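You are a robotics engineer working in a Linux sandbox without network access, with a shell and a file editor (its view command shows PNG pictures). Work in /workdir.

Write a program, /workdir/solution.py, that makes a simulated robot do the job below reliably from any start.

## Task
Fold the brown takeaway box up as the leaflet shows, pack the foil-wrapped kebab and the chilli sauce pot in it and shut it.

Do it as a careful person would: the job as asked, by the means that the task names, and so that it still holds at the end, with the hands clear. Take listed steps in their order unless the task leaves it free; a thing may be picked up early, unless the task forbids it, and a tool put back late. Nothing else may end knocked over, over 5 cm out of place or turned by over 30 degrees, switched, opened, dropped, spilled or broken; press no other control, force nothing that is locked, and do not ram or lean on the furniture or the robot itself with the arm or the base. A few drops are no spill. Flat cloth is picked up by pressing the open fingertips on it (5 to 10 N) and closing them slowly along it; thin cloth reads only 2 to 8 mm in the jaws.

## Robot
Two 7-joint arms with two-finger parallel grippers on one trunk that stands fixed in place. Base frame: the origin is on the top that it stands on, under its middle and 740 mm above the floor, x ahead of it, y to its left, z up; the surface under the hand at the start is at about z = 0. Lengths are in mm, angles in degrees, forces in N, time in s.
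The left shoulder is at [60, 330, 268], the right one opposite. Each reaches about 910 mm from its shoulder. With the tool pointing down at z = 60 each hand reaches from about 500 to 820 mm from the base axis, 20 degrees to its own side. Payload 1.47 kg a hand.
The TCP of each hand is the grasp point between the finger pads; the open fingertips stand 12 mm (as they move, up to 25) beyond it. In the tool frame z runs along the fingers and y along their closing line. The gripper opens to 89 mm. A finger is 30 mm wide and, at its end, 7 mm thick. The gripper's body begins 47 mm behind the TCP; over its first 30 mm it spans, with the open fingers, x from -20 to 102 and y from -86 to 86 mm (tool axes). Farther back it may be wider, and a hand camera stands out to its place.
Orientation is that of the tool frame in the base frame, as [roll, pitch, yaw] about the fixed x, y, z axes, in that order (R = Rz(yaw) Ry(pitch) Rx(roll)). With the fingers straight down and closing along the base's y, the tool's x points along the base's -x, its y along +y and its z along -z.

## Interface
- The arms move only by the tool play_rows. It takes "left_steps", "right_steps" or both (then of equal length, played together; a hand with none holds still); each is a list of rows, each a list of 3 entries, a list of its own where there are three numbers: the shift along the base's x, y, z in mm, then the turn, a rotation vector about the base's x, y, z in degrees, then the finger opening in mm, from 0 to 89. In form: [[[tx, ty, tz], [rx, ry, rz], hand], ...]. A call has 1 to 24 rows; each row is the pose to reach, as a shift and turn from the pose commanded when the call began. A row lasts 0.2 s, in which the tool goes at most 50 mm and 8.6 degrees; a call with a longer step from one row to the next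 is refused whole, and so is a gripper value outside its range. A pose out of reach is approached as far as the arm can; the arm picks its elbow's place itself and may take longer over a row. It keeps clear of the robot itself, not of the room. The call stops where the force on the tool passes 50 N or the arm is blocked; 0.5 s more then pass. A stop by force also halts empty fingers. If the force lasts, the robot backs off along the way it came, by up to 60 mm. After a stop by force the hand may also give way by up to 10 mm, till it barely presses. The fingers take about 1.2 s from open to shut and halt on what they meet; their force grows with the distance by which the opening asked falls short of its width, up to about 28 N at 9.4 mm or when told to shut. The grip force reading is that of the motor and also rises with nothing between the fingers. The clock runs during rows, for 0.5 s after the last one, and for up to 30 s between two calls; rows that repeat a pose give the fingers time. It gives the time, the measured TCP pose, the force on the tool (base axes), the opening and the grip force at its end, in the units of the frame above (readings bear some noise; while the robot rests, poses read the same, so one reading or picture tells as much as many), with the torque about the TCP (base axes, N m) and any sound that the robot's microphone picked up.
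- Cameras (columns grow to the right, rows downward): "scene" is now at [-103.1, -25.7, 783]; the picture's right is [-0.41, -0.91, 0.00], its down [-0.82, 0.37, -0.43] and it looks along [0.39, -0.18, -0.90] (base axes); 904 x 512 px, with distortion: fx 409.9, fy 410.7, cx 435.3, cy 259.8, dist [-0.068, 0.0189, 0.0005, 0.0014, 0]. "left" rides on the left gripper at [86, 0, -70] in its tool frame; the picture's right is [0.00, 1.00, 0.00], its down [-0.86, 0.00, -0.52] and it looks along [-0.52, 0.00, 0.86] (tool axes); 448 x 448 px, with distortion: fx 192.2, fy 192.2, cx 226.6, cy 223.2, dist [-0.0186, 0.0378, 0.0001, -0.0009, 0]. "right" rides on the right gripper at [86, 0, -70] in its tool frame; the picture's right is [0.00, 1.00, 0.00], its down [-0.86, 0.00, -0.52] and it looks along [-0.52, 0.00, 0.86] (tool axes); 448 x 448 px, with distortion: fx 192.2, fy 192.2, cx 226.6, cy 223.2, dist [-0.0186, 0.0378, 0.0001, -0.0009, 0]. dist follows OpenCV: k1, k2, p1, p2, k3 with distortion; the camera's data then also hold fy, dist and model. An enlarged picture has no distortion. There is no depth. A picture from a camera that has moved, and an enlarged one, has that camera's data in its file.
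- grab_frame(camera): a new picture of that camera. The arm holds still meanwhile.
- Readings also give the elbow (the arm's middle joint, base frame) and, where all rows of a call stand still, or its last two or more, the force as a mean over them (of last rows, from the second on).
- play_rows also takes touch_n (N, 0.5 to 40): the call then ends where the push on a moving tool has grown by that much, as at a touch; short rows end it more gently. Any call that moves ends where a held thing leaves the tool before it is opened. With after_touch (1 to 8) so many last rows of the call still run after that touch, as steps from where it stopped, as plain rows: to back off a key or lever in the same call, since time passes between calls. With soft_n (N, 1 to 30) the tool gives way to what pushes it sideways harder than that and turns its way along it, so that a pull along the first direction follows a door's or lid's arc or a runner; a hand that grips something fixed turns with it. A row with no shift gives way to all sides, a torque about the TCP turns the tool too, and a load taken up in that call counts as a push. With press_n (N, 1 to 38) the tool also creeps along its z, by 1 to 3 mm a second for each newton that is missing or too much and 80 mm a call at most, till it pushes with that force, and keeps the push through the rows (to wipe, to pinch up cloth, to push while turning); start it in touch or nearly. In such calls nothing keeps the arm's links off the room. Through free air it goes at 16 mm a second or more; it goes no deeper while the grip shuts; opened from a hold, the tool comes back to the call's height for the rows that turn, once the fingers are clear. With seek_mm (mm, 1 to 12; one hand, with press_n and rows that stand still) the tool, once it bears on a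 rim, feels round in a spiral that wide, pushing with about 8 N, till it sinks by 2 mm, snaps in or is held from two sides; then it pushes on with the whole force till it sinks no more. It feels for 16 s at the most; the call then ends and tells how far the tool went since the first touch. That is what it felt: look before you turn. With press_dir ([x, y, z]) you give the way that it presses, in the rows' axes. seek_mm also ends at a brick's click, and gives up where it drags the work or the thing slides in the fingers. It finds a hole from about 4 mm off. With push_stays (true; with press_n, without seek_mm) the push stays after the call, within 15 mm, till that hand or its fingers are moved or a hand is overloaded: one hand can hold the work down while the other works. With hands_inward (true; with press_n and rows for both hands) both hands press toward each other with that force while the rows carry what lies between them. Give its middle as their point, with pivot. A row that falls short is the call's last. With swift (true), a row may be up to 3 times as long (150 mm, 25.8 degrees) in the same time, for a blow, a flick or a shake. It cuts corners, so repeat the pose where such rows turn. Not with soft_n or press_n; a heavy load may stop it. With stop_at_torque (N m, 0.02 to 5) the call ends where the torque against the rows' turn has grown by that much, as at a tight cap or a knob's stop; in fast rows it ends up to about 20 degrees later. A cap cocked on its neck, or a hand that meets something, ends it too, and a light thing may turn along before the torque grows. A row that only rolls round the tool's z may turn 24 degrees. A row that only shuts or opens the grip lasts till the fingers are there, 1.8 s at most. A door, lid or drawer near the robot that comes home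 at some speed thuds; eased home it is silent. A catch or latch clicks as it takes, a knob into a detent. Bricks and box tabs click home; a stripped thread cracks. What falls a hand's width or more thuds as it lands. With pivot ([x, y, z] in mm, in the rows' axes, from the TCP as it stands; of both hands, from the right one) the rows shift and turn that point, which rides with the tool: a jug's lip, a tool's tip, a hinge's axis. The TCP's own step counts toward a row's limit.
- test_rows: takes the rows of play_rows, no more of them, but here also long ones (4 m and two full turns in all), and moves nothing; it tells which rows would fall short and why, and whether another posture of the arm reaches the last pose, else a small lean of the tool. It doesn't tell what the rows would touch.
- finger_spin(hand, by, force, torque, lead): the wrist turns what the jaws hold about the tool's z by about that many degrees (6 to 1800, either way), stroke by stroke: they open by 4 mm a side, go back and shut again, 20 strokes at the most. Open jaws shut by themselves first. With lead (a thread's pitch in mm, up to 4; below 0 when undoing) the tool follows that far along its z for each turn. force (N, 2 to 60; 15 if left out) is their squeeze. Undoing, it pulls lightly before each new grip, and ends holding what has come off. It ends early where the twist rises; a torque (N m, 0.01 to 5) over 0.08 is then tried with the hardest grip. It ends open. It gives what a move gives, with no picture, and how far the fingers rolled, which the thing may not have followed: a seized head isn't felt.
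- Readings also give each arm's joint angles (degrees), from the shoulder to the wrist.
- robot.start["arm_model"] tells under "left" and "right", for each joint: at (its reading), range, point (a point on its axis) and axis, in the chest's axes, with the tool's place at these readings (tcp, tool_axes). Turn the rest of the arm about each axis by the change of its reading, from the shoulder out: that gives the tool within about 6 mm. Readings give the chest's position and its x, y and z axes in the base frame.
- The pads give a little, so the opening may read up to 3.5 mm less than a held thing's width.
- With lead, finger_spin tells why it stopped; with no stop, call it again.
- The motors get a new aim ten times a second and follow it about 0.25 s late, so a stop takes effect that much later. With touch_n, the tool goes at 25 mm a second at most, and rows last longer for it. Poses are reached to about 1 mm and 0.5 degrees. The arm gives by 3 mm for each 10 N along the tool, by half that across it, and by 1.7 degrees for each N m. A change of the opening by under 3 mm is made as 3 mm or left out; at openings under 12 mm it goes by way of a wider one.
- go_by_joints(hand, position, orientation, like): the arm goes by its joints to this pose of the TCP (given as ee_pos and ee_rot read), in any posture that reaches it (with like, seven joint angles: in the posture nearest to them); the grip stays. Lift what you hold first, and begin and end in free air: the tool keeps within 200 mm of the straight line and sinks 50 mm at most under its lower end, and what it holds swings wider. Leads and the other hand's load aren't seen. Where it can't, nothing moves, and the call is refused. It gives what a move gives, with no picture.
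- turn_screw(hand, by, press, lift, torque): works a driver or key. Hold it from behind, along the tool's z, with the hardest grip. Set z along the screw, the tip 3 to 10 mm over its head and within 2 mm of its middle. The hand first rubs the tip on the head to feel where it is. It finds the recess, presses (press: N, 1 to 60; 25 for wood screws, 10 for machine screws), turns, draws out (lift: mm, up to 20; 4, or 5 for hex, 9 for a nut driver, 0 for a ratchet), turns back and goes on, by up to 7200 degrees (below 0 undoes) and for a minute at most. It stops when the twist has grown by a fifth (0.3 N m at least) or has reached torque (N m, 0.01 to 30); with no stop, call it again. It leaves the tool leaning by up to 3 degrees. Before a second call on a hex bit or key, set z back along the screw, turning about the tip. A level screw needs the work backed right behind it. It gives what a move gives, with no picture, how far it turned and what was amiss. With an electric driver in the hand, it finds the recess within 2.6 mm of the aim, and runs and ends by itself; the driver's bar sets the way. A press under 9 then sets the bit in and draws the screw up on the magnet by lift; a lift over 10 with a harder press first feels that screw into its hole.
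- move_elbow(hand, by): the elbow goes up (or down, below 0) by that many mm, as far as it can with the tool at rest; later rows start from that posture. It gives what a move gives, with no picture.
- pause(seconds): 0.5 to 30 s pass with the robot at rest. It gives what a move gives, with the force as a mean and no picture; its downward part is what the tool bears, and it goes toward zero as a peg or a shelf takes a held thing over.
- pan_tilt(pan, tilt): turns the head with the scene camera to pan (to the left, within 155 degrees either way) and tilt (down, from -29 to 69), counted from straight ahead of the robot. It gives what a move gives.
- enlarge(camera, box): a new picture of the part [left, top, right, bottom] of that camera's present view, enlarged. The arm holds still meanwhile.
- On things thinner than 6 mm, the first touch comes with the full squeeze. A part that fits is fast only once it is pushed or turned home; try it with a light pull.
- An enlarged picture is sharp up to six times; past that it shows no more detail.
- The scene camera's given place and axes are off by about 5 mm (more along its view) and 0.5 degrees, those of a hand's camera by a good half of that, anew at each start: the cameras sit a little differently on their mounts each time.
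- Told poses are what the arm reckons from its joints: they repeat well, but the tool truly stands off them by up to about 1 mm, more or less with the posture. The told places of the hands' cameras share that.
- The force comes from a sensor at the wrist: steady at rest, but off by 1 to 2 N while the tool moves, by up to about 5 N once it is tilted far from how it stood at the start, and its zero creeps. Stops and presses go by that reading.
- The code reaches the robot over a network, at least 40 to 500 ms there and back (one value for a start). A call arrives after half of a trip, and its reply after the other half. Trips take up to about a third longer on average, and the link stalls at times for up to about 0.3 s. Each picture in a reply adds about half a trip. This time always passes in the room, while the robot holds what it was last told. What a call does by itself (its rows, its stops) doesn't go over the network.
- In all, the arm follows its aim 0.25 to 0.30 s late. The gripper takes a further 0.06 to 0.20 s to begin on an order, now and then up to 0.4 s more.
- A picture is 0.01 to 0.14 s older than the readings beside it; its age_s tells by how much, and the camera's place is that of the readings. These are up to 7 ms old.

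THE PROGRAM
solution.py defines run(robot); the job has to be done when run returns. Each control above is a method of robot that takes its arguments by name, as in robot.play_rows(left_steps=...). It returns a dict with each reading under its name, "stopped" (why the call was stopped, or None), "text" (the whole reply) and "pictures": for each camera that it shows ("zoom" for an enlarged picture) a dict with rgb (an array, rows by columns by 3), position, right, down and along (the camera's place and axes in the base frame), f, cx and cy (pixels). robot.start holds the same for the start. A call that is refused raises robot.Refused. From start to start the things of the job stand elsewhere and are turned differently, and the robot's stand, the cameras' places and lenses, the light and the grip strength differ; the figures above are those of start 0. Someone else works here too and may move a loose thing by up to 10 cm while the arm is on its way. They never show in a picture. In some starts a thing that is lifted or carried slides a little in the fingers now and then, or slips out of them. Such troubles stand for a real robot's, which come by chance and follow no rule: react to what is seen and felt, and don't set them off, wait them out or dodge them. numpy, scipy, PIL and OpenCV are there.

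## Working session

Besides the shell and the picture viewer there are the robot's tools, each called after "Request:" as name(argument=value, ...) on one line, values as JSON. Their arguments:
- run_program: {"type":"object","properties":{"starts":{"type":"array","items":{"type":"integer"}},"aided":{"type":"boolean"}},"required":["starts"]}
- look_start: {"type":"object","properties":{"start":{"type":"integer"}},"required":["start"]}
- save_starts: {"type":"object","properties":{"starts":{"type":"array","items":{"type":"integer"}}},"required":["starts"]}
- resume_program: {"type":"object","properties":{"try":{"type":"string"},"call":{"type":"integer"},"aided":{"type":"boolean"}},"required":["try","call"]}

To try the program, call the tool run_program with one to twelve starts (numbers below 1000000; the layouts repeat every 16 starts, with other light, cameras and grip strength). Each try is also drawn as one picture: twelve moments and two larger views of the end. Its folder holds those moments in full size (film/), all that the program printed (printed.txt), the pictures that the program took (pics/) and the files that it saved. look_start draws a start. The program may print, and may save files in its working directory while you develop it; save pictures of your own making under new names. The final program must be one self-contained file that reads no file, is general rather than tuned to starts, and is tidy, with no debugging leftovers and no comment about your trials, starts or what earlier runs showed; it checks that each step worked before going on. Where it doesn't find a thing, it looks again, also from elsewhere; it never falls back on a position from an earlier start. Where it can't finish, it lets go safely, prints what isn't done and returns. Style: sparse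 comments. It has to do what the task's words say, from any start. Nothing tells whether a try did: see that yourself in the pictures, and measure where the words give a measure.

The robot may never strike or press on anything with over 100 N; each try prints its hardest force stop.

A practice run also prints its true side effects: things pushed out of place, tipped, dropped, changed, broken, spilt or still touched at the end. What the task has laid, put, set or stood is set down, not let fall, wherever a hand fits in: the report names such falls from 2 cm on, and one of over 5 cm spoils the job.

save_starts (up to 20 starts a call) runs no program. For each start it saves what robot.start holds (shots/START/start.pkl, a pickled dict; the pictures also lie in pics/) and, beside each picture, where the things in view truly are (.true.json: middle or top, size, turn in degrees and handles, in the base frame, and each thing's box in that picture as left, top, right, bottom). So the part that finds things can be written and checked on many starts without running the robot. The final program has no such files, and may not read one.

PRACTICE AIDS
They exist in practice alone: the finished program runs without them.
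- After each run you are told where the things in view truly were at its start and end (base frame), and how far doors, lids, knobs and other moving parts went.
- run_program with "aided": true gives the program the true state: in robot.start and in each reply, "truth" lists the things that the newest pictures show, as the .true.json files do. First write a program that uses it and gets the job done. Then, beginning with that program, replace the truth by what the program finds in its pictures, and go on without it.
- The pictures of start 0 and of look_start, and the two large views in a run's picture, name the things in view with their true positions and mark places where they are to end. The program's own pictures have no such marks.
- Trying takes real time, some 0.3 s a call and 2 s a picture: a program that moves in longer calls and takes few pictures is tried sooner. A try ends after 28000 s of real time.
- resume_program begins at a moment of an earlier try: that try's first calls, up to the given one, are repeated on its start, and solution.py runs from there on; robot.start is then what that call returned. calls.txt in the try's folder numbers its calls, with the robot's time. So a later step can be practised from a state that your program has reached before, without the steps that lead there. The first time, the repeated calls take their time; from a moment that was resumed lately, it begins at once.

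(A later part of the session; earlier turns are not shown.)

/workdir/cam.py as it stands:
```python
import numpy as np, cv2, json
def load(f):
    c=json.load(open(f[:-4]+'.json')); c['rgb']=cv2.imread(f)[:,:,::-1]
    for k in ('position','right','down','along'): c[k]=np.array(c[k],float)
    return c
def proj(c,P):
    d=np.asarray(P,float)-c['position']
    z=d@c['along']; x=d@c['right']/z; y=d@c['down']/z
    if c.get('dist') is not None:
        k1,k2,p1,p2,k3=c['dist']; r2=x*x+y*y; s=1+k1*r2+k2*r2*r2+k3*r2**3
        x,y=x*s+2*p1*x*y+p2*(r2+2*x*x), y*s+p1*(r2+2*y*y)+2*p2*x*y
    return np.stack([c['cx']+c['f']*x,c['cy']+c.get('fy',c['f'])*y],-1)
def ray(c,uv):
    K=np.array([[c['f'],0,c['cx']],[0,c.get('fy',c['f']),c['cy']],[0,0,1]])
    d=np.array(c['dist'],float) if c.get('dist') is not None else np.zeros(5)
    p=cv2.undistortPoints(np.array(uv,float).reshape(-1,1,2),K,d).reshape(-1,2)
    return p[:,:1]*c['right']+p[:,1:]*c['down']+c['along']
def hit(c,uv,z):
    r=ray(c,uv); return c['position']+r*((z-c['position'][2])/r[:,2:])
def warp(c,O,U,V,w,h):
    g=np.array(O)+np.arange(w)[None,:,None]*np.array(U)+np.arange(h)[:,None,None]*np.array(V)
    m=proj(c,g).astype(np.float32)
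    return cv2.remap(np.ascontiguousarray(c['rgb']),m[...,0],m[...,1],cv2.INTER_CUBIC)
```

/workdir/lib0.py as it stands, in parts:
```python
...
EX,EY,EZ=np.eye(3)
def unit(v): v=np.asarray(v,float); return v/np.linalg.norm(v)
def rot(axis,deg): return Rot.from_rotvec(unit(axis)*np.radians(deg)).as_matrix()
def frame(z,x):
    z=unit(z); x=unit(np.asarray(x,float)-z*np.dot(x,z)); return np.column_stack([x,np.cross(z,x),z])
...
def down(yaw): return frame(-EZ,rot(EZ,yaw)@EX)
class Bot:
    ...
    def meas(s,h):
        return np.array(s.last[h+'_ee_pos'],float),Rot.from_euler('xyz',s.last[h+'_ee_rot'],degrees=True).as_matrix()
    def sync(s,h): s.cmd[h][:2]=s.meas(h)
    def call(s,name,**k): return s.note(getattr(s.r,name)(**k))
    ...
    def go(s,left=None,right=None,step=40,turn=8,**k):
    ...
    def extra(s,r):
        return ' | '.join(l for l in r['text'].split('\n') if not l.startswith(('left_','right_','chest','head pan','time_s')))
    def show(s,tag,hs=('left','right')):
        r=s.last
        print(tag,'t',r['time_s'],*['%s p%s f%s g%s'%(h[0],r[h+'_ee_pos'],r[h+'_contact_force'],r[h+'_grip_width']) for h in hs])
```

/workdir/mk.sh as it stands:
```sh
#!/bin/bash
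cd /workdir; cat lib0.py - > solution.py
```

View /workdir/runs/005_start0/film.png

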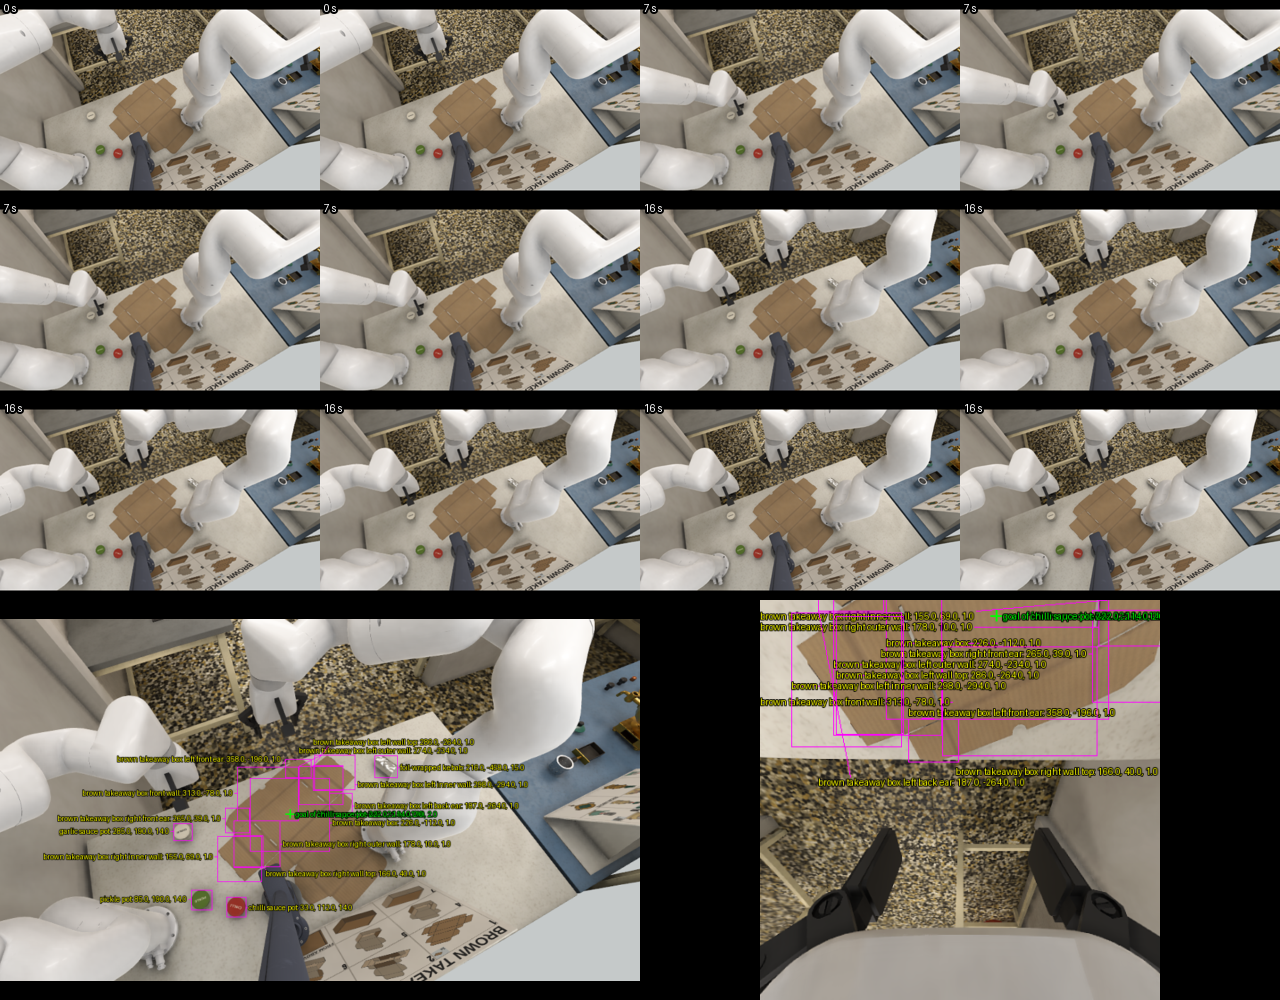

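```bash
cd /workdir; python3 - <<'EOF'
import re
s=open('lib0.py').read()
s=s.replace("'left_','right_','chest'","'left_','right_','left joints allow','right joints allow','chest'")
s+='''    def joints(s,h,p,R,like=None):
        k={} if like is None else {'like':like}
        r=s.call('go_by_joints',hand=h,position=[float(v) for v in p],orientation=[float(v) for v in Rot.from_matrix(R).as_euler('xyz',degrees=True)],**k); s.cmd[h][:2]=np.array(p,float),R
        if r['stopped']: print('STOP',r['stopped']); s.sync(h)
        return r
'''
open('lib0.py','w').write(s)
EOF
./mk.sh <<'EOF'
def run(robot):
    b=Bot(robot)
    b.call('pan_tilt',pan=0,tilt=45)
    out=[]
    for x,g in ((-EZ+-EX*-1*0,89),):
        pass
    al=unit([1,0,-1])
    p=np.array([-100,0,790])+al*520+np.array([0,-70,0])
    for x in (al,np.cross(al,EY)):
        R=frame(-EY,x)
        try: b.joints('left',p,R)
        except robot.Refused as e:
            print(e); R=frame(-EY,-x); b.joints('left',p,R)
        for g in (0,40,89):
            b.go(left=[(None,None,g)]*2)
            b.show('x'); print(b.last['left_joint angles'])
            r=robot.enlarge(camera='scene',box=[300,170,530,350])
            out.append((r['pictures']['zoom'],b.meas('left'),g))
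    pickle.dump(out,open('grip.pkl','wb'))
EOF
```

```text
(no output)
```

Request:
run_program(starts=[0])

```text
start 0: the program ran to its end; ended at 20 s after 15 calls; force stops 0; side effects: none; picture: runs/006_start0/film.png
truly, at the start (base frame, mm): brown takeaway box middle [226.0, -112.0, 1.0], turned 112.0 degrees; foil-wrapped kebab middle [216.0, -458.0, 15.0], turned -158.0 degrees; brown takeaway box inside top [222.0, -114.0, 2.0], turned 112.0 degrees; chilli sauce pot middle [33.0, 112.0, 14.0], turned 53.0 degrees; brown takeaway box front wall middle [313.0, -78.0, 1.0], turned to 0.0 degrees (shut 90.0, open 0.0); brown takeaway box left front ear middle [358.0, -196.0, 1.0], turned to -0.0 degrees (shut 90.0, open 0.0); brown takeaway box right front ear middle [265.0, 39.0, 1.0], turned to -0.0 degrees (shut 90.0, open 0.0); tea strainer middle [15.0, -965.0, 22.0], turned 90.0 degrees; brown takeaway box left outer wall middle [274.0, -234.0, 1.0], turned to 0.0 degrees (shut 90.0, open 0.0); brown takeaway box right outer wall middle [178.0, 10.0, 1.0], turned to 0.0 degrees (shut 90.0, open 0.0); brown takeaway box left wall top middle [286.0, -264.0, 1.0], turned to 0.0 degrees (shut 90.0, open 0.0); brown takeaway box right wall top middle [166.0, 40.0, 1.0], turned to 0.0 degrees (shut 90.0, open 0.0); brown takeaway box left inner wall middle [298.0, -294.0, 1.0], turned to 0.0 degrees (shut 90.0, open 0.0); garlic sauce pot middle [285.0, 190.0, 14.0], turned 90.0 degrees; brown takeaway box back wall middle [139.0, -147.0, 1.0], turned to -0.0 degrees (shut 90.0, open 0.0); brown takeaway box right inner wall middle [155.0, 69.0, 1.0], turned to 0.0 degrees (shut 90.0, open 0.0)
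truly, at the end (base frame, mm): brown takeaway box middle [226.0, -112.0, 1.0], turned 112.0 degrees; foil-wrapped kebab middle [216.0, -458.0, 15.0], turned -158.0 degrees; brown takeaway box inside top [222.0, -114.0, 2.0], turned 112.0 degrees; tea strainer middle [15.0, -965.0, 22.0], turned 90.0 degrees; green teapot middle [125.0, -1040.0, 32.0], turned 100.0 degrees; samovar leaflet middle [-194.0, -1010.0, 133.0], turned 90.0 degrees
truly, parts that move: brown takeaway box front wall turns from 90 (shut) to 0 (open) degrees: 0 at the start, 0 to 0 on the way, 0 at the end; brown takeaway box left front ear turns from 90 (shut) to 0 (open) degrees: -0 at the start, -0 to -0 on the way, -0 at the end; brown takeaway box right front ear turns from 90 (shut) to 0 (open) degrees: -0 at the start, -0 to -0 on the way, -0 at the end; brown takeaway box left outer wall turns from 90 (shut) to 0 (open) degrees: 0 at the start, 0 to 0 on the way, 0 at the end; brown takeaway box right outer wall turns from 90 (shut) to 0 (open) degrees: 0 at the start, 0 to 0 on the way, 0 at the end; brown takeaway box left wall top turns from 90 (shut) to 0 (open) degrees: 0 at the start, 0 to 0 on the way, 0 at the end; brown takeaway box right wall top turns from 90 (shut) to 0 (open) degrees: 0 at the start, 0 to 0 on the way, 0 at the end; brown takeaway box left inner wall turns from 90 (shut) to 0 (open) degrees: 0 at the start, 0 to 0 on the way, 0 at the end
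STOP stopped (left hand): the arm was blocked (forearm on something outside); the commanded pose is now the measured one
  [6.9] hardest press of base, trunk or arm so far: 31 N | stops so far: 1
x t 6.9 l p[260.7, -153.6, 449.0] f[-2.1, -1.4, 2.1] g0.0 r p[68.5, -730.5, 260.4] f[-0.2, -0.1, 0.0] g88.8
[72.4, -18.9, -15.0, 122.0, 57.5, 44.4, -67.1]
  [9.0] hardest press of base, trunk or arm so far: 31 N | stops so far: 1
x t 9.0 l p[260.7, -153.6, 448.9] f[-2.2, -1.5, 2.1] g40.0 r p[68.5, -730.5, 260.4] f[-0.3, -0.2, 0.1] g88.8
[72.4, -18.9, -15.0, 122.0, 57.5, 44.4, -67.1]
  [11.3] hardest press of base, trunk or arm so far: 31 N | stops so far: 1
x t 11.3 l p[260.6, -153.6, 448.8] f[-2.1, -1.5, 2.1] g88.3 r p[68.5, -730.5, 260.4] f[-0.3, -0.2, 0.0] g88.8
[72.4, -18.9, -15.0, 122.0, 57.5, 44.4, -67.1]
STOP stopped (left hand): the arm was blocked (forearm on something outside); the commanded pose is now the measured one
  [15.2] hardest press of base, trunk or arm so far: 31 N | stops so far: 2
x t 15.2 l p[257.9, -146.6, 448.4] f[-2.4, -1.8, 2.2] g0.0 r p[68.5, -730.5, 260.4] f[-0.1, -0.2, -0.2] g88.8
[72.6, -20.9, -15.7, 124.9, 62.3, 43.6, -67.7]
  [17.3] hardest press of base, trunk or arm so far: 31 N | stops so far: 2
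x t 17.3 l p[257.9, -146.6, 448.4] f[-2.3, -1.8, 2.2] g40.0 r p[68.5, -730.5, 260.4] f[-0.2, -0.2, -0.1] g88.8
[72.6, -20.9, -15.7, 124.9, 62.3, 43.6, -67.7]
  [19.6] hardest press of base, trunk or arm so far: 31 N | stops so far: 2
x t 19.6 l p[257.9, -146.7, 448.4] f[-2.2, -1.7, 2.2] g88.3 r p[68.5, -730.5, 260.4] f[-0.2, -0.1, -0.1] g88.8
[72.6, -20.9, -15.7, 124.9, 62.3, 43.6, -67.7]
```

View /workdir/runs/006_start0/film.png

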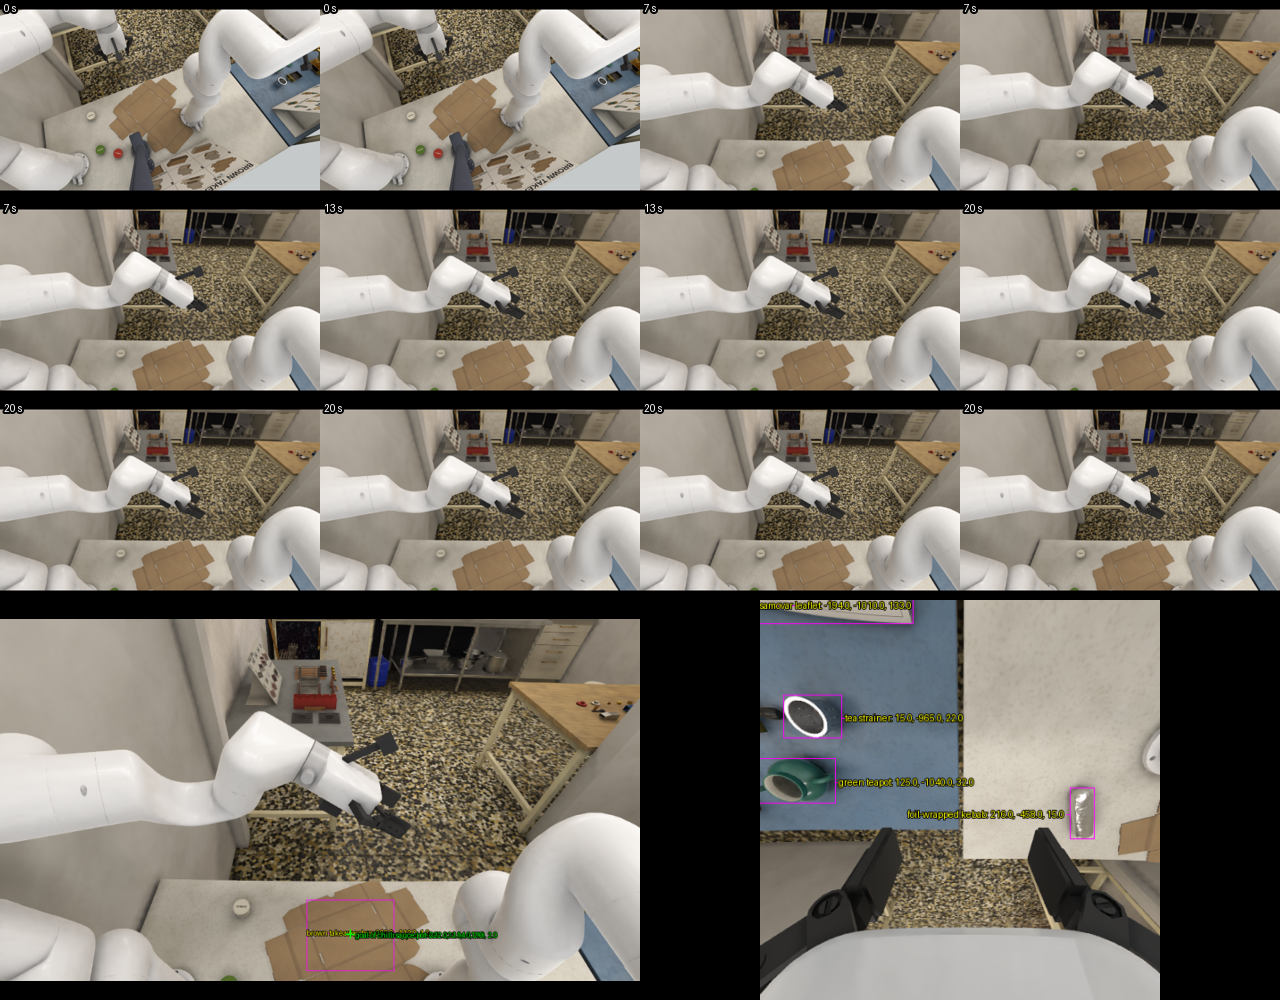

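```bash
cd /workdir; ./mk.sh <<'EOF'
def run(robot):
    b=Bot(robot)
    b.call('pan_tilt',pan=-15,tilt=58)
    c=robot.grab_frame(camera='scene')['pictures']['scene']
    out=[]
    al=c['along']; p=c['position']+al*600
    z=unit(c['right'])
    R0=frame(z,-al)
    print(p)
    for x in (-al,np.cross(al,z)):
        R=frame(z,x)
        b.go(left=[(p+z*40,R)])
        for g in (0,40,89):
            b.go(left=[(None,None,g)]*2)
            r=robot.enlarge(camera='scene',box=[330,180,510,340])
            out.append((r['pictures']['zoom'],b.meas('left'),g))
        print(b.last['left_joint angles'])
    pickle.dump(out,open('grip.pkl','wb'))
EOF
```

```text
(no output)
```

Request:
run_program(starts=[0], aided=true)

```text
start 0: the program ran to its end; ended at 21 s after 16 calls; force stops 0; side effects: none; picture: runs/007_start0/film.png
truly, at the start (base frame, mm): brown takeaway box middle [226.0, -112.0, 1.0], turned 112.0 degrees; foil-wrapped kebab middle [216.0, -458.0, 15.0], turned -158.0 degrees; brown takeaway box inside top [222.0, -114.0, 2.0], turned 112.0 degrees; chilli sauce pot middle [33.0, 112.0, 14.0], turned 53.0 degrees; brown takeaway box front wall middle [313.0, -78.0, 1.0], turned to 0.0 degrees (shut 90.0, open 0.0); brown takeaway box left front ear middle [358.0, -196.0, 1.0], turned to -0.0 degrees (shut 90.0, open 0.0); brown takeaway box right front ear middle [265.0, 39.0, 1.0], turned to -0.0 degrees (shut 90.0, open 0.0); tea strainer middle [15.0, -965.0, 22.0], turned 90.0 degrees; brown takeaway box left outer wall middle [274.0, -234.0, 1.0], turned to 0.0 degrees (shut 90.0, open 0.0); brown takeaway box right outer wall middle [178.0, 10.0, 1.0], turned to 0.0 degrees (shut 90.0, open 0.0); brown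 takeaway box left wall top middle [286.0, -264.0, 1.0], turned to 0.0 degrees (shut 90.0, open 0.0); brown takeaway box right wall top middle [166.0, 40.0, 1.0], turned to 0.0 degrees (shut 90.0, open 0.0); brown takeaway box left inner wall middle [298.0, -294.0, 1.0], turned to 0.0 degrees (shut 90.0, open 0.0); garlic sauce pot middle [285.0, 190.0, 14.0], turned 90.0 degrees; brown takeaway box back wall middle [139.0, -147.0, 1.0], turned to -0.0 degrees (shut 90.0, open 0.0); brown takeaway box right inner wall middle [155.0, 69.0, 1.0], turned to 0.0 degrees (shut 90.0, open 0.0)
truly, at the end (base frame, mm): brown takeaway box middle [226.0, -112.0, 1.0], turned 112.0 degrees; foil-wrapped kebab middle [216.0, -458.0, 15.0], turned -158.0 degrees; brown takeaway box inside top [222.0, -114.0, 2.0], turned 112.0 degrees; brown takeaway box back wall middle [139.0, -147.0, 1.0], turned to -0.0 degrees (shut 90.0, open 0.0); brown takeaway box left outer wall middle [274.0, -234.0, 1.0], turned to 0.0 degrees (shut 90.0, open 0.0); brown takeaway box front wall middle [313.0, -78.0, 1.0], turned to 0.0 degrees (shut 90.0, open 0.0); brown takeaway box left back ear middle [187.0, -264.0, 1.0], turned to 0.0 degrees (shut 90.0, open 0.0); brown takeaway box left wall top middle [286.0, -264.0, 1.0], turned to 0.0 degrees (shut 90.0, open 0.0); brown takeaway box right outer wall middle [178.0, 10.0, 1.0], turned to 0.0 degrees (shut 90.0, open 0.0); brown takeaway box right back ear middle [94.0, -28.0, 1.0], turned to 0.0 degrees (shut 90.0, open 0.0); brown takeaway box lid middle [53.0, -180.0, 1.0], turned to 0.0 degrees (shut 90.0, open 0.0); brown takeaway box left front ear middle [358.0, -196.0, 1.0], turned to -0.0 degrees (shut 90.0, open 0.0); brown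 takeaway box left inner wall middle [298.0, -294.0, 1.0], turned to 0.0 degrees (shut 90.0, open 0.0); brown takeaway box right wall top middle [166.0, 40.0, 1.0], turned to 0.0 degrees (shut 90.0, open 0.0); brown takeaway box left lid wing middle [93.0, -288.0, 1.0], turned to 0.0 degrees (shut 90.0, open 0.0); brown takeaway box right front ear middle [265.0, 39.0, 1.0], turned to -0.0 degrees (shut 90.0, open 0.0)
truly, parts that move: brown takeaway box front wall turns from 90 (shut) to 0 (open) degrees: 0 at the start, 0 to 0 on the way, 0 at the end; brown takeaway box left front ear turns from 90 (shut) to 0 (open) degrees: -0 at the start, -0 to -0 on the way, -0 at the end; brown takeaway box right front ear turns from 90 (shut) to 0 (open) degrees: -0 at the start, -0 to -0 on the way, -0 at the end; brown takeaway box left outer wall turns from 90 (shut) to 0 (open) degrees: 0 at the start, 0 to 0 on the way, 0 at the end; brown takeaway box right outer wall turns from 90 (shut) to 0 (open) degrees: 0 at the start, 0 to 0 on the way, 0 at the end; brown takeaway box left wall top turns from 90 (shut) to 0 (open) degrees: 0 at the start, 0 to 0 on the way, 0 at the end; brown takeaway box right wall top turns from 90 (shut) to 0 (open) degrees: 0 at the start, 0 to 0 on the way, 0 at the end; brown takeaway box left inner wall turns from 90 (shut) to 0 (open) degrees: 0 at the start, 0 to 0 on the way, 0 at the end
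[ 214.6  -100.38  281.46]
[5.7, -13.9, 45.6, 152.0, 124.3, 75.9, -175.4]
OFF left 0.8 52.4 left hand out of reach, approached as far as the arm can: row 6 (row 6: the arm would meet the robot's body; short by 0.0 mm and 8.0 degrees)
  [14.3] left hand out of reach, approached as far as the arm can: row 6 (row 6: the arm would meet the robot's body; short by 0.0 mm and 8.0 degrees)
OFF left 0.5 52.4 
OFF left 0.5 52.4 
OFF left 0.5 52.4 
[-31.6, -71.0, 82.3, 157.7, 159.2, 112.8, -175.5]
```

```bash
cd /workdir; python3 -c "
from cam import *
import pickle
o=pickle.load(open('runs/007_start0/grip.pkl','rb'))
ims=[]
s=3.5
for k,(c,(p,R),g) in enumerate(o[:4]):
    if k<3: U=R[:,1]
    else: U=R[:,0]
    w=warp(c,p-R[:,2]*110-U*100,R[:,2]/s,U/s,int(145*s),int(200*s)).copy()
    w=(255*(w/255.)**0.55).astype(np.uint8)
    for z in range(-100,31,10):
        cv2.line(w,(int((z+110)*s),0),(int((z+110)*s),10),(255,0,0),1); cv2.putText(w,str(z),(int((z+110)*s)-12,24),0,0.38,(255,0,0),1)
    for y in range(-90,91,10):
        cv2.line(w,(495,int((y+100)*s)),(507,int((y+100)*s)),(255,0,0),1); cv2.putText(w,str(y),(468,int((y+100)*s)+4),0,0.38,(255,0,0),1)
    ims.append(w)
cv2.imwrite('tmp/a.png',np.hstack(ims[:3])[:,:,::-1])
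"
```

```text
(no output)
```

View /workdir/tmp/a.png

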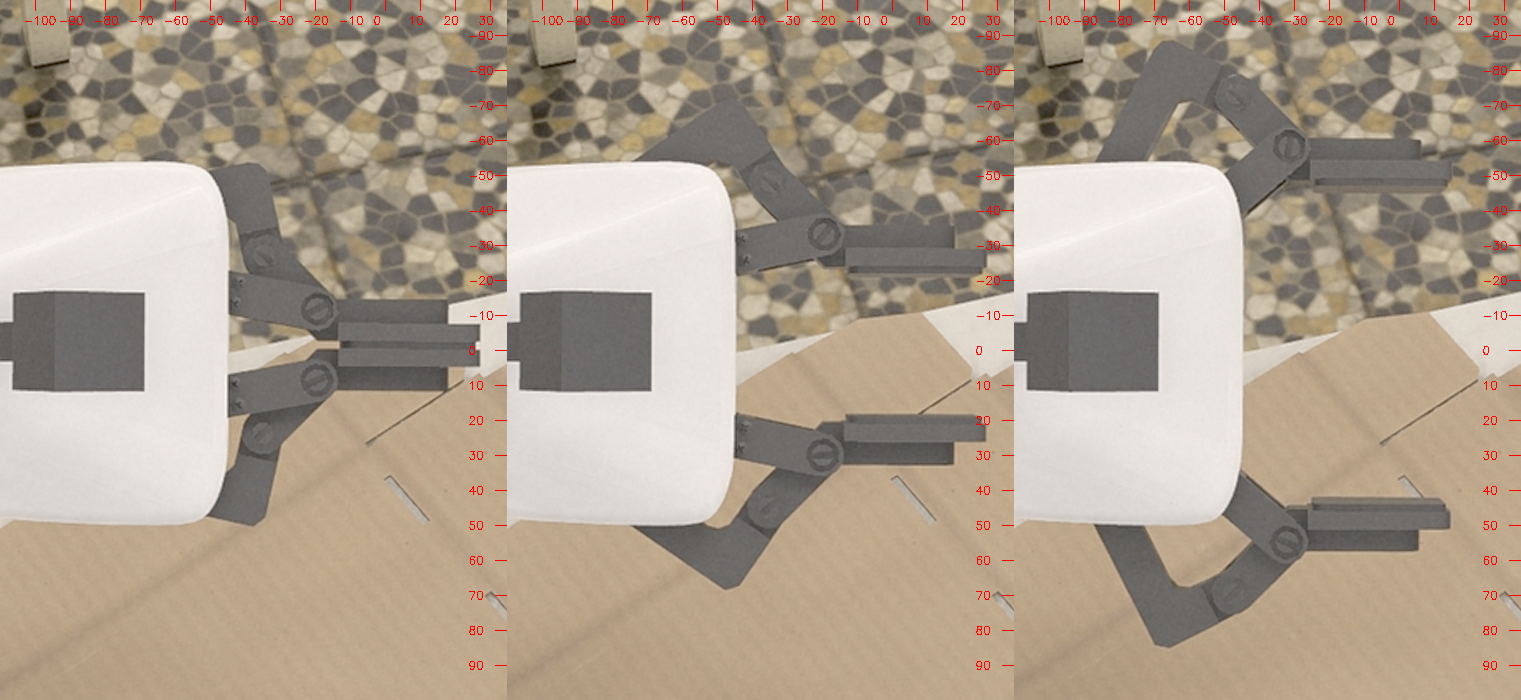

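```bash
cd /workdir; cat >> lib0.py <<'EOF'
    def ang(s,*names):
        return ' '.join('%s=%.0f'%(n.replace('left ','L').replace('right ','R').replace(' wall','').replace(' ',''),t['now']) for n,t in s.truth.items() if 'now' in t and (abs(t['now'])>1.5 if not names else any(k in n for k in names)))
    def box(s):
        t=s.truth['brown takeaway box']; a=t['yaw']-90
        return np.array([*t['centre'][:2],0.]),rot(EZ,a)
    def look(s,tag,cam='scene',box=None):
        r=s.call('grab_frame',camera=cam) if box is None else s.call('enlarge',camera=cam,box=box)
        s.tell(tag)
    def tell(s,tag):
        t=s.truth['brown takeaway box']
        print(tag,'t%.0f'%s.last['time_s'],'box',t['centre'],t['yaw'],t['tilt'],'|',s.ang(),'| fl',s.last['left_contact_force'],'fr',s.last['right_contact_force'])
EOF
./mk.sh <<'EOF'
def run(robot):
    b=Bot(robot)
    C,B=b.box()
    b.call('pan_tilt',pan=0,tilt=60)
    R=B@down(180)
    b.go(right=[(C+[0,0,200],R,89),(C+[0,0,30],R)])
    b.go(right=[(C+[0,0,5],R)],touch_n=3,step=3); b.show('touch')
    b.go(right=[(None,None)]*3,press_n=8); b.show('press')
    z=b.cmd['right'][0][2]
    b.go(right=[([310,0,z],down(180))],step=10,turn=3); b.show('drag')
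    b.go(right=[([310,0,120],None,0)])
    b.look('dragged')
    C,B=b.box()
    b.go(right=[(C+B@[-20,-60,60],down(180))])
    b.go(right=[(C+B@[-20,-60,20],None)],touch_n=3,step=3); b.show('touch')
    b.go(right=[(None,None)]*3,press_n=10); b.show('press')
    b.go(left=[([300,480,320],down(180),0),([440,200,250],None),(C+B@[150,70,100],down(180))])
    b.show('l'); print(b.last['left_joint angles'],b.last['right_joint angles'])
    b.look('ready')
EOF
```

```text
(no output)
```

Request:
run_program(starts=[1], aided=true)

```text
start 1: the program ran to its end; ended at 24 s after 12 calls; force stops 0; side effects: tk box is still touched; picture: runs/008_start1/film.png
truly, at the start (base frame, mm): brown takeaway box middle [207.0, 136.0, 1.0], turned 91.0 degrees; foil-wrapped kebab middle [280.0, -190.0, 15.0], turned 116.0 degrees; brown takeaway box inside top [203.0, 136.0, 2.0], turned 91.0 degrees; chilli sauce pot middle [213.0, 473.0, 14.0], turned -95.0 degrees; pickle pot middle [85.0, 490.0, 14.0], turned 90.0 degrees; brown takeaway box left front ear middle [302.0, 12.0, 1.0], turned to -0.0 degrees (shut 90.0, open 0.0); brown takeaway box front wall middle [300.0, 139.0, 1.0], turned to 0.0 degrees (shut 90.0, open 0.0); brown takeaway box left outer wall middle [210.0, 6.0, 1.0], turned to 0.0 degrees (shut 90.0, open 0.0); brown takeaway box left wall top middle [211.0, -27.0, 1.0], turned to 0.0 degrees (shut 90.0, open 0.0); garlic sauce pot middle [285.0, 490.0, 14.0], turned 90.0 degrees; brown takeaway box left inner wall middle [212.0, -59.0, 1.0], turned to 0.0 degrees (shut 90.0, open 0.0); brown takeaway box right front ear middle [295.0, 266.0, 1.0], turned to -0.0 degrees (shut 90.0, open 0.0); brown takeaway box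 right outer wall middle [203.0, 267.0, 1.0], turned to 0.0 degrees (shut 90.0, open 0.0); brown takeaway box left back ear middle [118.0, 7.0, 1.0], turned to 0.0 degrees (shut 90.0, open 0.0); brown takeaway box back wall middle [113.0, 134.0, 1.0], turned to -0.0 degrees (shut 90.0, open 0.0); brown takeaway box right wall top middle [203.0, 300.0, 1.0], turned to 0.0 degrees (shut 90.0, open 0.0)
truly, at the end (base frame, mm): brown takeaway box middle [281.0, 76.0, 1.0], turned 87.0 degrees; foil-wrapped kebab middle [283.0, -204.0, 15.0], turned 118.0 degrees; brown takeaway box inside top [277.0, 77.0, 2.0], turned 87.0 degrees; chilli sauce pot middle [213.0, 473.0, 14.0], turned -95.0 degrees; brown takeaway box left outer wall middle [273.0, -54.0, 1.0], turned to 0.0 degrees (shut 90.0, open 0.0); brown takeaway box back wall middle [187.0, 81.0, 1.0], turned to 0.0 degrees (shut 90.0, open 0.0); brown takeaway box left back ear middle [182.0, -45.0, 1.0], turned to 0.0 degrees (shut 90.0, open 0.0); brown takeaway box left wall top middle [272.0, -87.0, 1.0], turned to 0.0 degrees (shut 90.0, open 0.0); brown takeaway box right front ear middle [379.0, 198.0, 1.0], turned to 0.0 degrees (shut 90.0, open 0.0); brown takeaway box front wall middle [374.0, 71.0, 1.0], turned to 0.2 degrees (shut 90.0, open 0.0); brown takeaway box left front ear middle [365.0, -55.0, 1.0], turned to 0.1 degrees (shut 90.0, open 0.0); brown takeaway box left inner wall middle [270.0, -119.0, 1.0], turned to -0.1 degrees (shut 90.0, open 0.0); brown takeaway box lid middle [95.0, 87.0, 1.0], turned to -0.0 degrees (shut 90.0, open 0.0); brown takeaway box left lid wing middle [86.0, -28.0, 1.0], turned to 0.2 degrees (shut 90.0, open 0.0); brown takeaway box right outer wall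 middle [288.0, 207.0, 1.0], turned to 0.0 degrees (shut 90.0, open 0.0); brown takeaway box right wall top middle [289.0, 239.0, 1.0], turned to -0.0 degrees (shut 90.0, open 0.0)
truly, parts that move: brown takeaway box left front ear turns from 90 (shut) to 0 (open) degrees: -0 at the start, -0 to 0.1 on the way, 0.1 at the end; brown takeaway box front wall turns from 90 (shut) to 0 (open) degrees: 0 at the start, 0 to 0.2 on the way, 0.2 at the end; brown takeaway box left outer wall turns from 90 (shut) to 0 (open) degrees: 0 at the start, 0 to 0 on the way, 0 at the end; brown takeaway box left wall top turns from 90 (shut) to 0 (open) degrees: 0 at the start, 0 to 0.1 on the way, 0 at the end; brown takeaway box left inner wall turns from 90 (shut) to 0 (open) degrees: 0 at the start, -0.1 to 0 on the way, -0.1 at the end; brown takeaway box right front ear turns from 90 (shut) to 0 (open) degrees: -0 at the start, -0 to -0 on the way, 0 at the end; brown takeaway box right outer wall turns from 90 (shut) to 0 (open) degrees: 0 at the start, 0 to 0 on the way, 0 at the end; brown takeaway box left back ear turns from 90 (shut) to 0 (open) degrees: 0 at the start, 0 to 0 on the way, 0 at the end
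  [6.2] stopped in row 7 (right hand): the force on the tool changed by as much as was asked; the commanded pose now lies on the row's line, as far along as the tool got
touch t 6.2 l p[67.0, 623.5, 317.3] f[0.0, 0.0, 0.0] g88.9 r p[207.1, 136.1, 14.1] f[0.2, -0.1, 0.6] g88.9
press t 7.4 l p[67.0, 623.5, 317.3] f[-0.1, 0.0, 0.0] g88.9 r p[206.9, 136.6, 13.7] f[-1.0, -2.9, 8.3] g89.1
drag t 11.6 l p[67.0, 623.5, 317.3] f[0.0, 0.0, 0.0] g88.9 r p[310.1, 0.6, 13.5] f[-1.9, 1.0, 7.7] g89.5
dragged t13 box [280.0, 75.0, 1.0] 87.0 0 |  | fl [0.1, -0.1, 0.0] fr [0.1, -0.3, 0.1]
OFF right 4.4 0.2 
  [17.6] stopped in row 12 (right hand): the force on the tool changed by as much as was asked; the commanded pose now lies on the row's line, as far along as the tool got
touch t 17.6 l p[67.0, 623.5, 317.3] f[-0.1, -0.1, -0.1] g88.9 r p[257.0, 15.8, 26.3] f[-0.4, -0.4, 0.8] g0.0
press t 18.8 l p[67.0, 623.5, 317.3] f[0.0, 0.0, 0.1] g88.9 r p[257.5, 16.7, 25.9] f[-0.5, -2.6, 9.7] g0.0
l t 23.7 l p[433.3, 137.7, 99.6] f[0.1, 0.2, 0.1] g0.0 r p[257.5, 16.7, 25.9] f[-0.6, -2.1, 9.4] g0.0
[-68.8, -54.3, 88.3, 132.3, 60.9, 68.0, 164.3] [43.1, 10.6, 16.4, 144.0, -7.3, 25.8, -114.1]
ready t24 box [281.0, 76.0, 1.0] 87.0 0 |  | fl [0.1, 0.2, 0.1] fr [-0.6, -2.1, 9.4]
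```

```bash
cd /workdir; ls runs/008_start1/pics; cat runs/008_start1/calls.txt
```

```text
000_left.json
000_left.png
000_right.json
000_right.png
000_scene.json
000_scene.png
009_scene.json
009_scene.png
015_scene.json
015_scene.png
1 1.3 s pan_tilt
2 4.1 s play_rows
3 6.2 s play_rows
4 7.4 s play_rows
5 11.6 s play_rows
6 13.0 s play_rows
7 13.1 s grab_frame
8 14.5 s play_rows
9 17.6 s play_rows
10 18.8 s play_rows
11 23.7 s play_rows
12 23.8 s grab_frame
```

View /workdir/runs/008_start1/film.png

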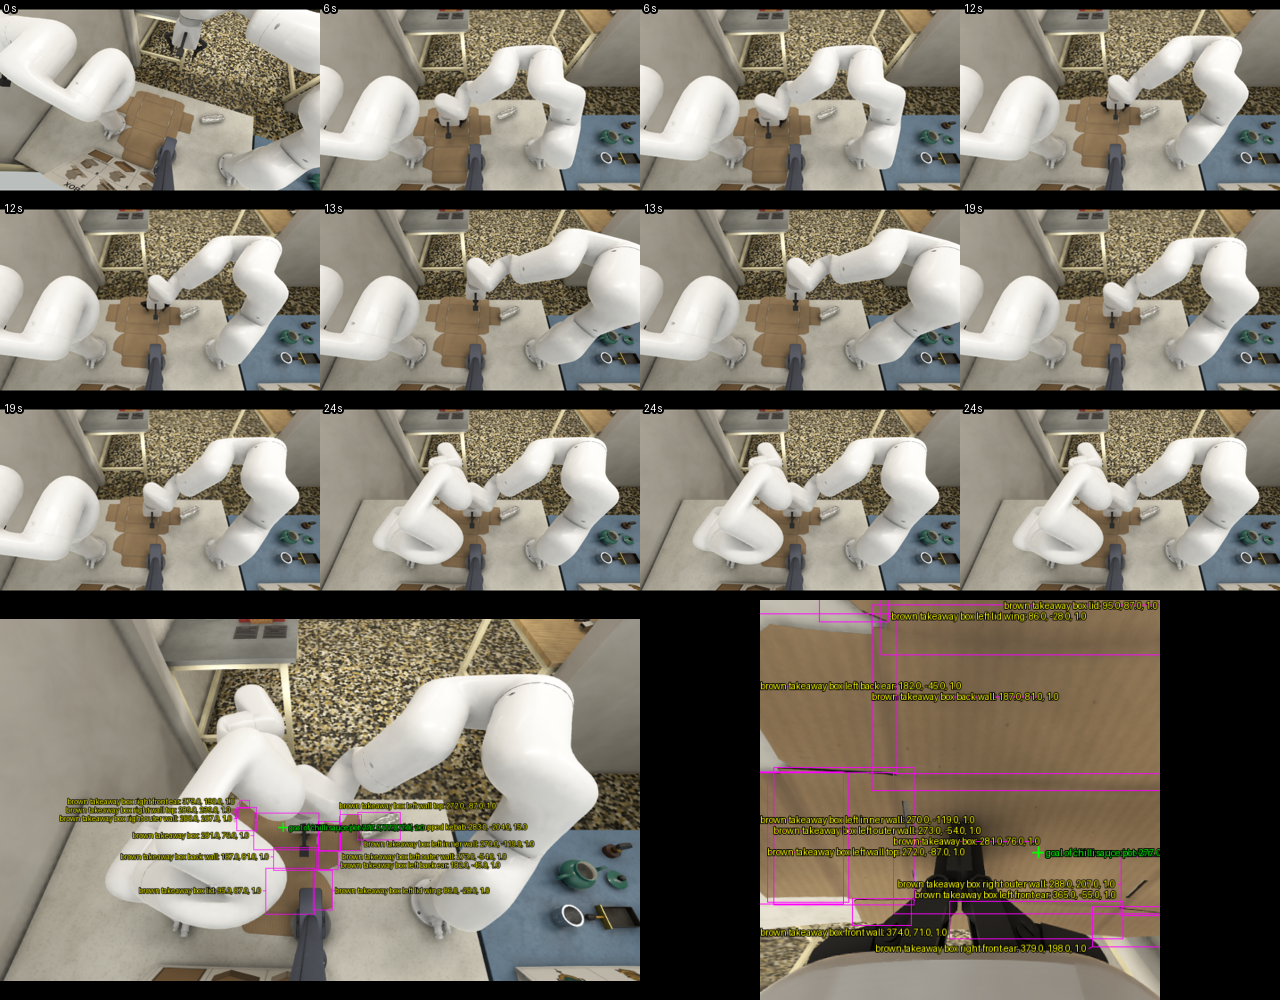

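```bash
cd /workdir; ./mk.sh <<'EOF'
def run(robot):
    b=Bot(robot); b.look('s')
    C,B=b.box(); X=B[:,0]
    P=lambda x,y,z:C+B@[x,y,z]
    b.go(left=[(P(150,70,17),None)])
    b.go(left=[(P(130,70,17),None)],touch_n=1.5,step=1.5); p=B.T@(b.meas('left')[0]-C); print('edge',p); b.tell('touch')
    x0=p[0]
    for z in (5,10,20,30):
        p=B.T@(b.meas('left')[0]-C); dz=17+z-p[2]; dx=np.sqrt(59.5**2-z**2)-np.sqrt(59.5**2-(p[2]-17)**2)
        b.go(left=[(P(p[0]+dx,70,17+z),None)],step=1.5,press_n=2.5,press_dir=[float(v) for v in -X]); print(B.T@(b.meas('left')[0]-C)); b.tell('lift%d'%z)
    b.look('lifted','left')
EOF
```

```text
(no output)
```

Request:
resume_program(try="008_start1", call=12, aided=true)

```text
start 1: the program ran to its end; ended at 35 s after 8 calls; force stops 0; side effects: tk box is still touched; picture: runs/009_start1/film.png
truly, at the start (base frame, mm): brown takeaway box middle [207.0, 136.0, 1.0], turned 91.0 degrees; foil-wrapped kebab middle [280.0, -190.0, 15.0], turned 116.0 degrees; brown takeaway box inside top [203.0, 136.0, 2.0], turned 91.0 degrees; chilli sauce pot middle [213.0, 473.0, 14.0], turned -95.0 degrees; pickle pot middle [85.0, 490.0, 14.0], turned 90.0 degrees; brown takeaway box left front ear middle [302.0, 12.0, 1.0], turned to -0.0 degrees (shut 90.0, open 0.0); brown takeaway box front wall middle [300.0, 139.0, 1.0], turned to 0.0 degrees (shut 90.0, open 0.0); brown takeaway box left outer wall middle [210.0, 6.0, 1.0], turned to 0.0 degrees (shut 90.0, open 0.0); brown takeaway box left wall top middle [211.0, -27.0, 1.0], turned to 0.0 degrees (shut 90.0, open 0.0); garlic sauce pot middle [285.0, 490.0, 14.0], turned 90.0 degrees; brown takeaway box left inner wall middle [212.0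, -59.0, 1.0], turned to 0.0 degrees (shut 90.0, open 0.0); brown takeaway box right front ear middle [295.0, 266.0, 1.0], turned to -0.0 degrees (shut 90.0, open 0.0); brown takeaway box right outer wall middle [203.0, 267.0, 1.0], turned to 0.0 degrees (shut 90.0, open 0.0); brown takeaway box left back ear middle [118.0, 7.0, 1.0], turned to 0.0 degrees (shut 90.0, open 0.0); brown takeaway box back wall middle [113.0, 134.0, 1.0], turned to -0.0 degrees (shut 90.0, open 0.0); brown takeaway box right wall top middle [203.0, 300.0, 1.0], turned to 0.0 degrees (shut 90.0, open 0.0)
truly, at the end (base frame, mm): brown takeaway box middle [275.0, 78.0, 1.0], turned 89.0 degrees; foil-wrapped kebab middle [283.0, -204.0, 15.0], turned 118.0 degrees; brown takeaway box inside top [271.0, 78.0, 2.0], turned 89.0 degrees; brown takeaway box left outer wall middle [273.0, -53.0, 1.0], turned to 0.0 degrees (shut 90.0, open 0.0); brown takeaway box right front ear middle [369.0, 203.0, 1.0], turned to 0.0 degrees (shut 90.0, open 0.0); brown takeaway box front wall middle [369.0, 76.0, 1.0], turned to 0.5 degrees (shut 90.0, open 0.0); brown takeaway box back wall middle [182.0, 79.0, 1.0], turned to 0.0 degrees (shut 90.0, open 0.0); brown takeaway box left back ear middle [181.0, -47.0, 1.0], turned to 0.0 degrees (shut 90.0, open 0.0); brown takeaway box left wall top middle [273.0, -85.0, 1.0], turned to 0.0 degrees (shut 90.0, open 0.0); brown takeaway box left front ear middle [365.0, -50.0, 1.0], turned to 0.1 degrees (shut 90.0, open 0.0); brown takeaway box left inner wall middle [272.0, -117.0, 1.0], turned to -0.1 degrees (shut 90.0, open 0.0); brown takeaway box right outer wall middle [277.0, 209.0, 1.0], turned to 0.0 degrees (shut 90.0, open 0.0); brown takeaway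 box right wall top middle [278.0, 241.0, 1.0], turned to -0.0 degrees (shut 90.0, open 0.0); brown takeaway box right inner wall middle [278.0, 273.0, 1.0], turned to 0.0 degrees (shut 90.0, open 0.0); brown takeaway box left lid wing middle [85.0, -34.0, 1.0], turned to 0.1 degrees (shut 90.0, open 0.0); brown takeaway box lid middle [89.0, 81.0, 1.0], turned to -0.0 degrees (shut 90.0, open 0.0)
truly, parts that move: brown takeaway box left front ear turns from 90 (shut) to 0 (open) degrees: -0 at the start, -0 to 0.1 on the way, 0.1 at the end; brown takeaway box front wall turns from 90 (shut) to 0 (open) degrees: 0 at the start, 0 to 0.6 on the way, 0.5 at the end; brown takeaway box left outer wall turns from 90 (shut) to 0 (open) degrees: 0 at the start, 0 to 0 on the way, 0 at the end; brown takeaway box left wall top turns from 90 (shut) to 0 (open) degrees: 0 at the start, 0 to 0.1 on the way, 0 at the end; brown takeaway box left inner wall turns from 90 (shut) to 0 (open) degrees: 0 at the start, -0.1 to 0 on the way, -0.1 at the end; brown takeaway box right front ear turns from 90 (shut) to 0 (open) degrees: -0 at the start, -0 to -0 on the way, 0 at the end; brown takeaway box right outer wall turns from 90 (shut) to 0 (open) degrees: 0 at the start, 0 to 0 on the way, 0 at the end; brown takeaway box left back ear turns from 90 (shut) to 0 (open) degrees: 0 at the start, 0 to 0 on the way, 0 at the end
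s t24 box [281.0, 76.0, 1.0] 87.0 0 |  | fl [0.1, 0.0, 0.2] fr [-0.5, -2.0, 9.4]
  [27.8] stopped in row 10 (left hand): the force on the tool changed by as much as was asked; the commanded pose now lies on the row's line, as far along as the tool got
edge [138.53439667  69.84605171  17.        ]
touch t28 box [280.0, 76.0, 1.0] 87.0 0 |  | fl [0.2, 0.1, 0.1] fr [-0.7, -0.6, 1.7]
[134.408614    70.23065201  21.9       ]
lift5 t29 box [278.0, 77.0, 1.0] 88.0 0 |  | fl [0.7, 0.2, 0.0] fr [-0.1, 0.0, 1.3]
[131.79647643  70.39416738  27.2       ]
lift10 t31 box [276.0, 78.0, 1.0] 89.0 0 |  | fl [0.2, 0.1, 0.1] fr [-0.2, -0.1, 1.2]
[121.91527763  69.77617846  36.9       ]
lift20 t33 box [275.0, 78.0, 1.0] 89.0 0 |  | fl [0.0, 0.2, 0.0] fr [-0.1, -0.2, 1.3]
[110.39440281  69.87335564  47.2       ]
lift30 t35 box [275.0, 78.0, 1.0] 89.0 0 |  | fl [0.2, 0.2, -0.1] fr [0.0, -0.2, 1.0]
lifted t35 box [275.0, 78.0, 1.0] 89.0 0 |  | fl [0.2, 0.2, -0.1] fr [0.0, -0.2, 1.0]
```

```bash
cd /workdir; ./mk.sh <<'EOF'
def run(robot):
    b=Bot(robot); b.look('s')
    C,B=b.box(); X=B[:,0]
    P=lambda x,y,z:C+B@[x,y,z]
    b.go(right=[(None,None)]*3,press_n=20,push_stays=True); b.tell('hold')
    b.go(left=[(P(150,70,17),None)])
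    for x in (139,138,137,136):
        b.go(left=[(P(x,70,17),None)]); b.tell(x)
    for z in (5,10,20,30,40):
        b.go(left=[(P(136-59.5+np.sqrt(59.5**2-z**2),70,17+z),None)],step=2); b.tell('lift%d'%z)
    b.look('lifted','left')
EOF
```

```text
(no output)
```

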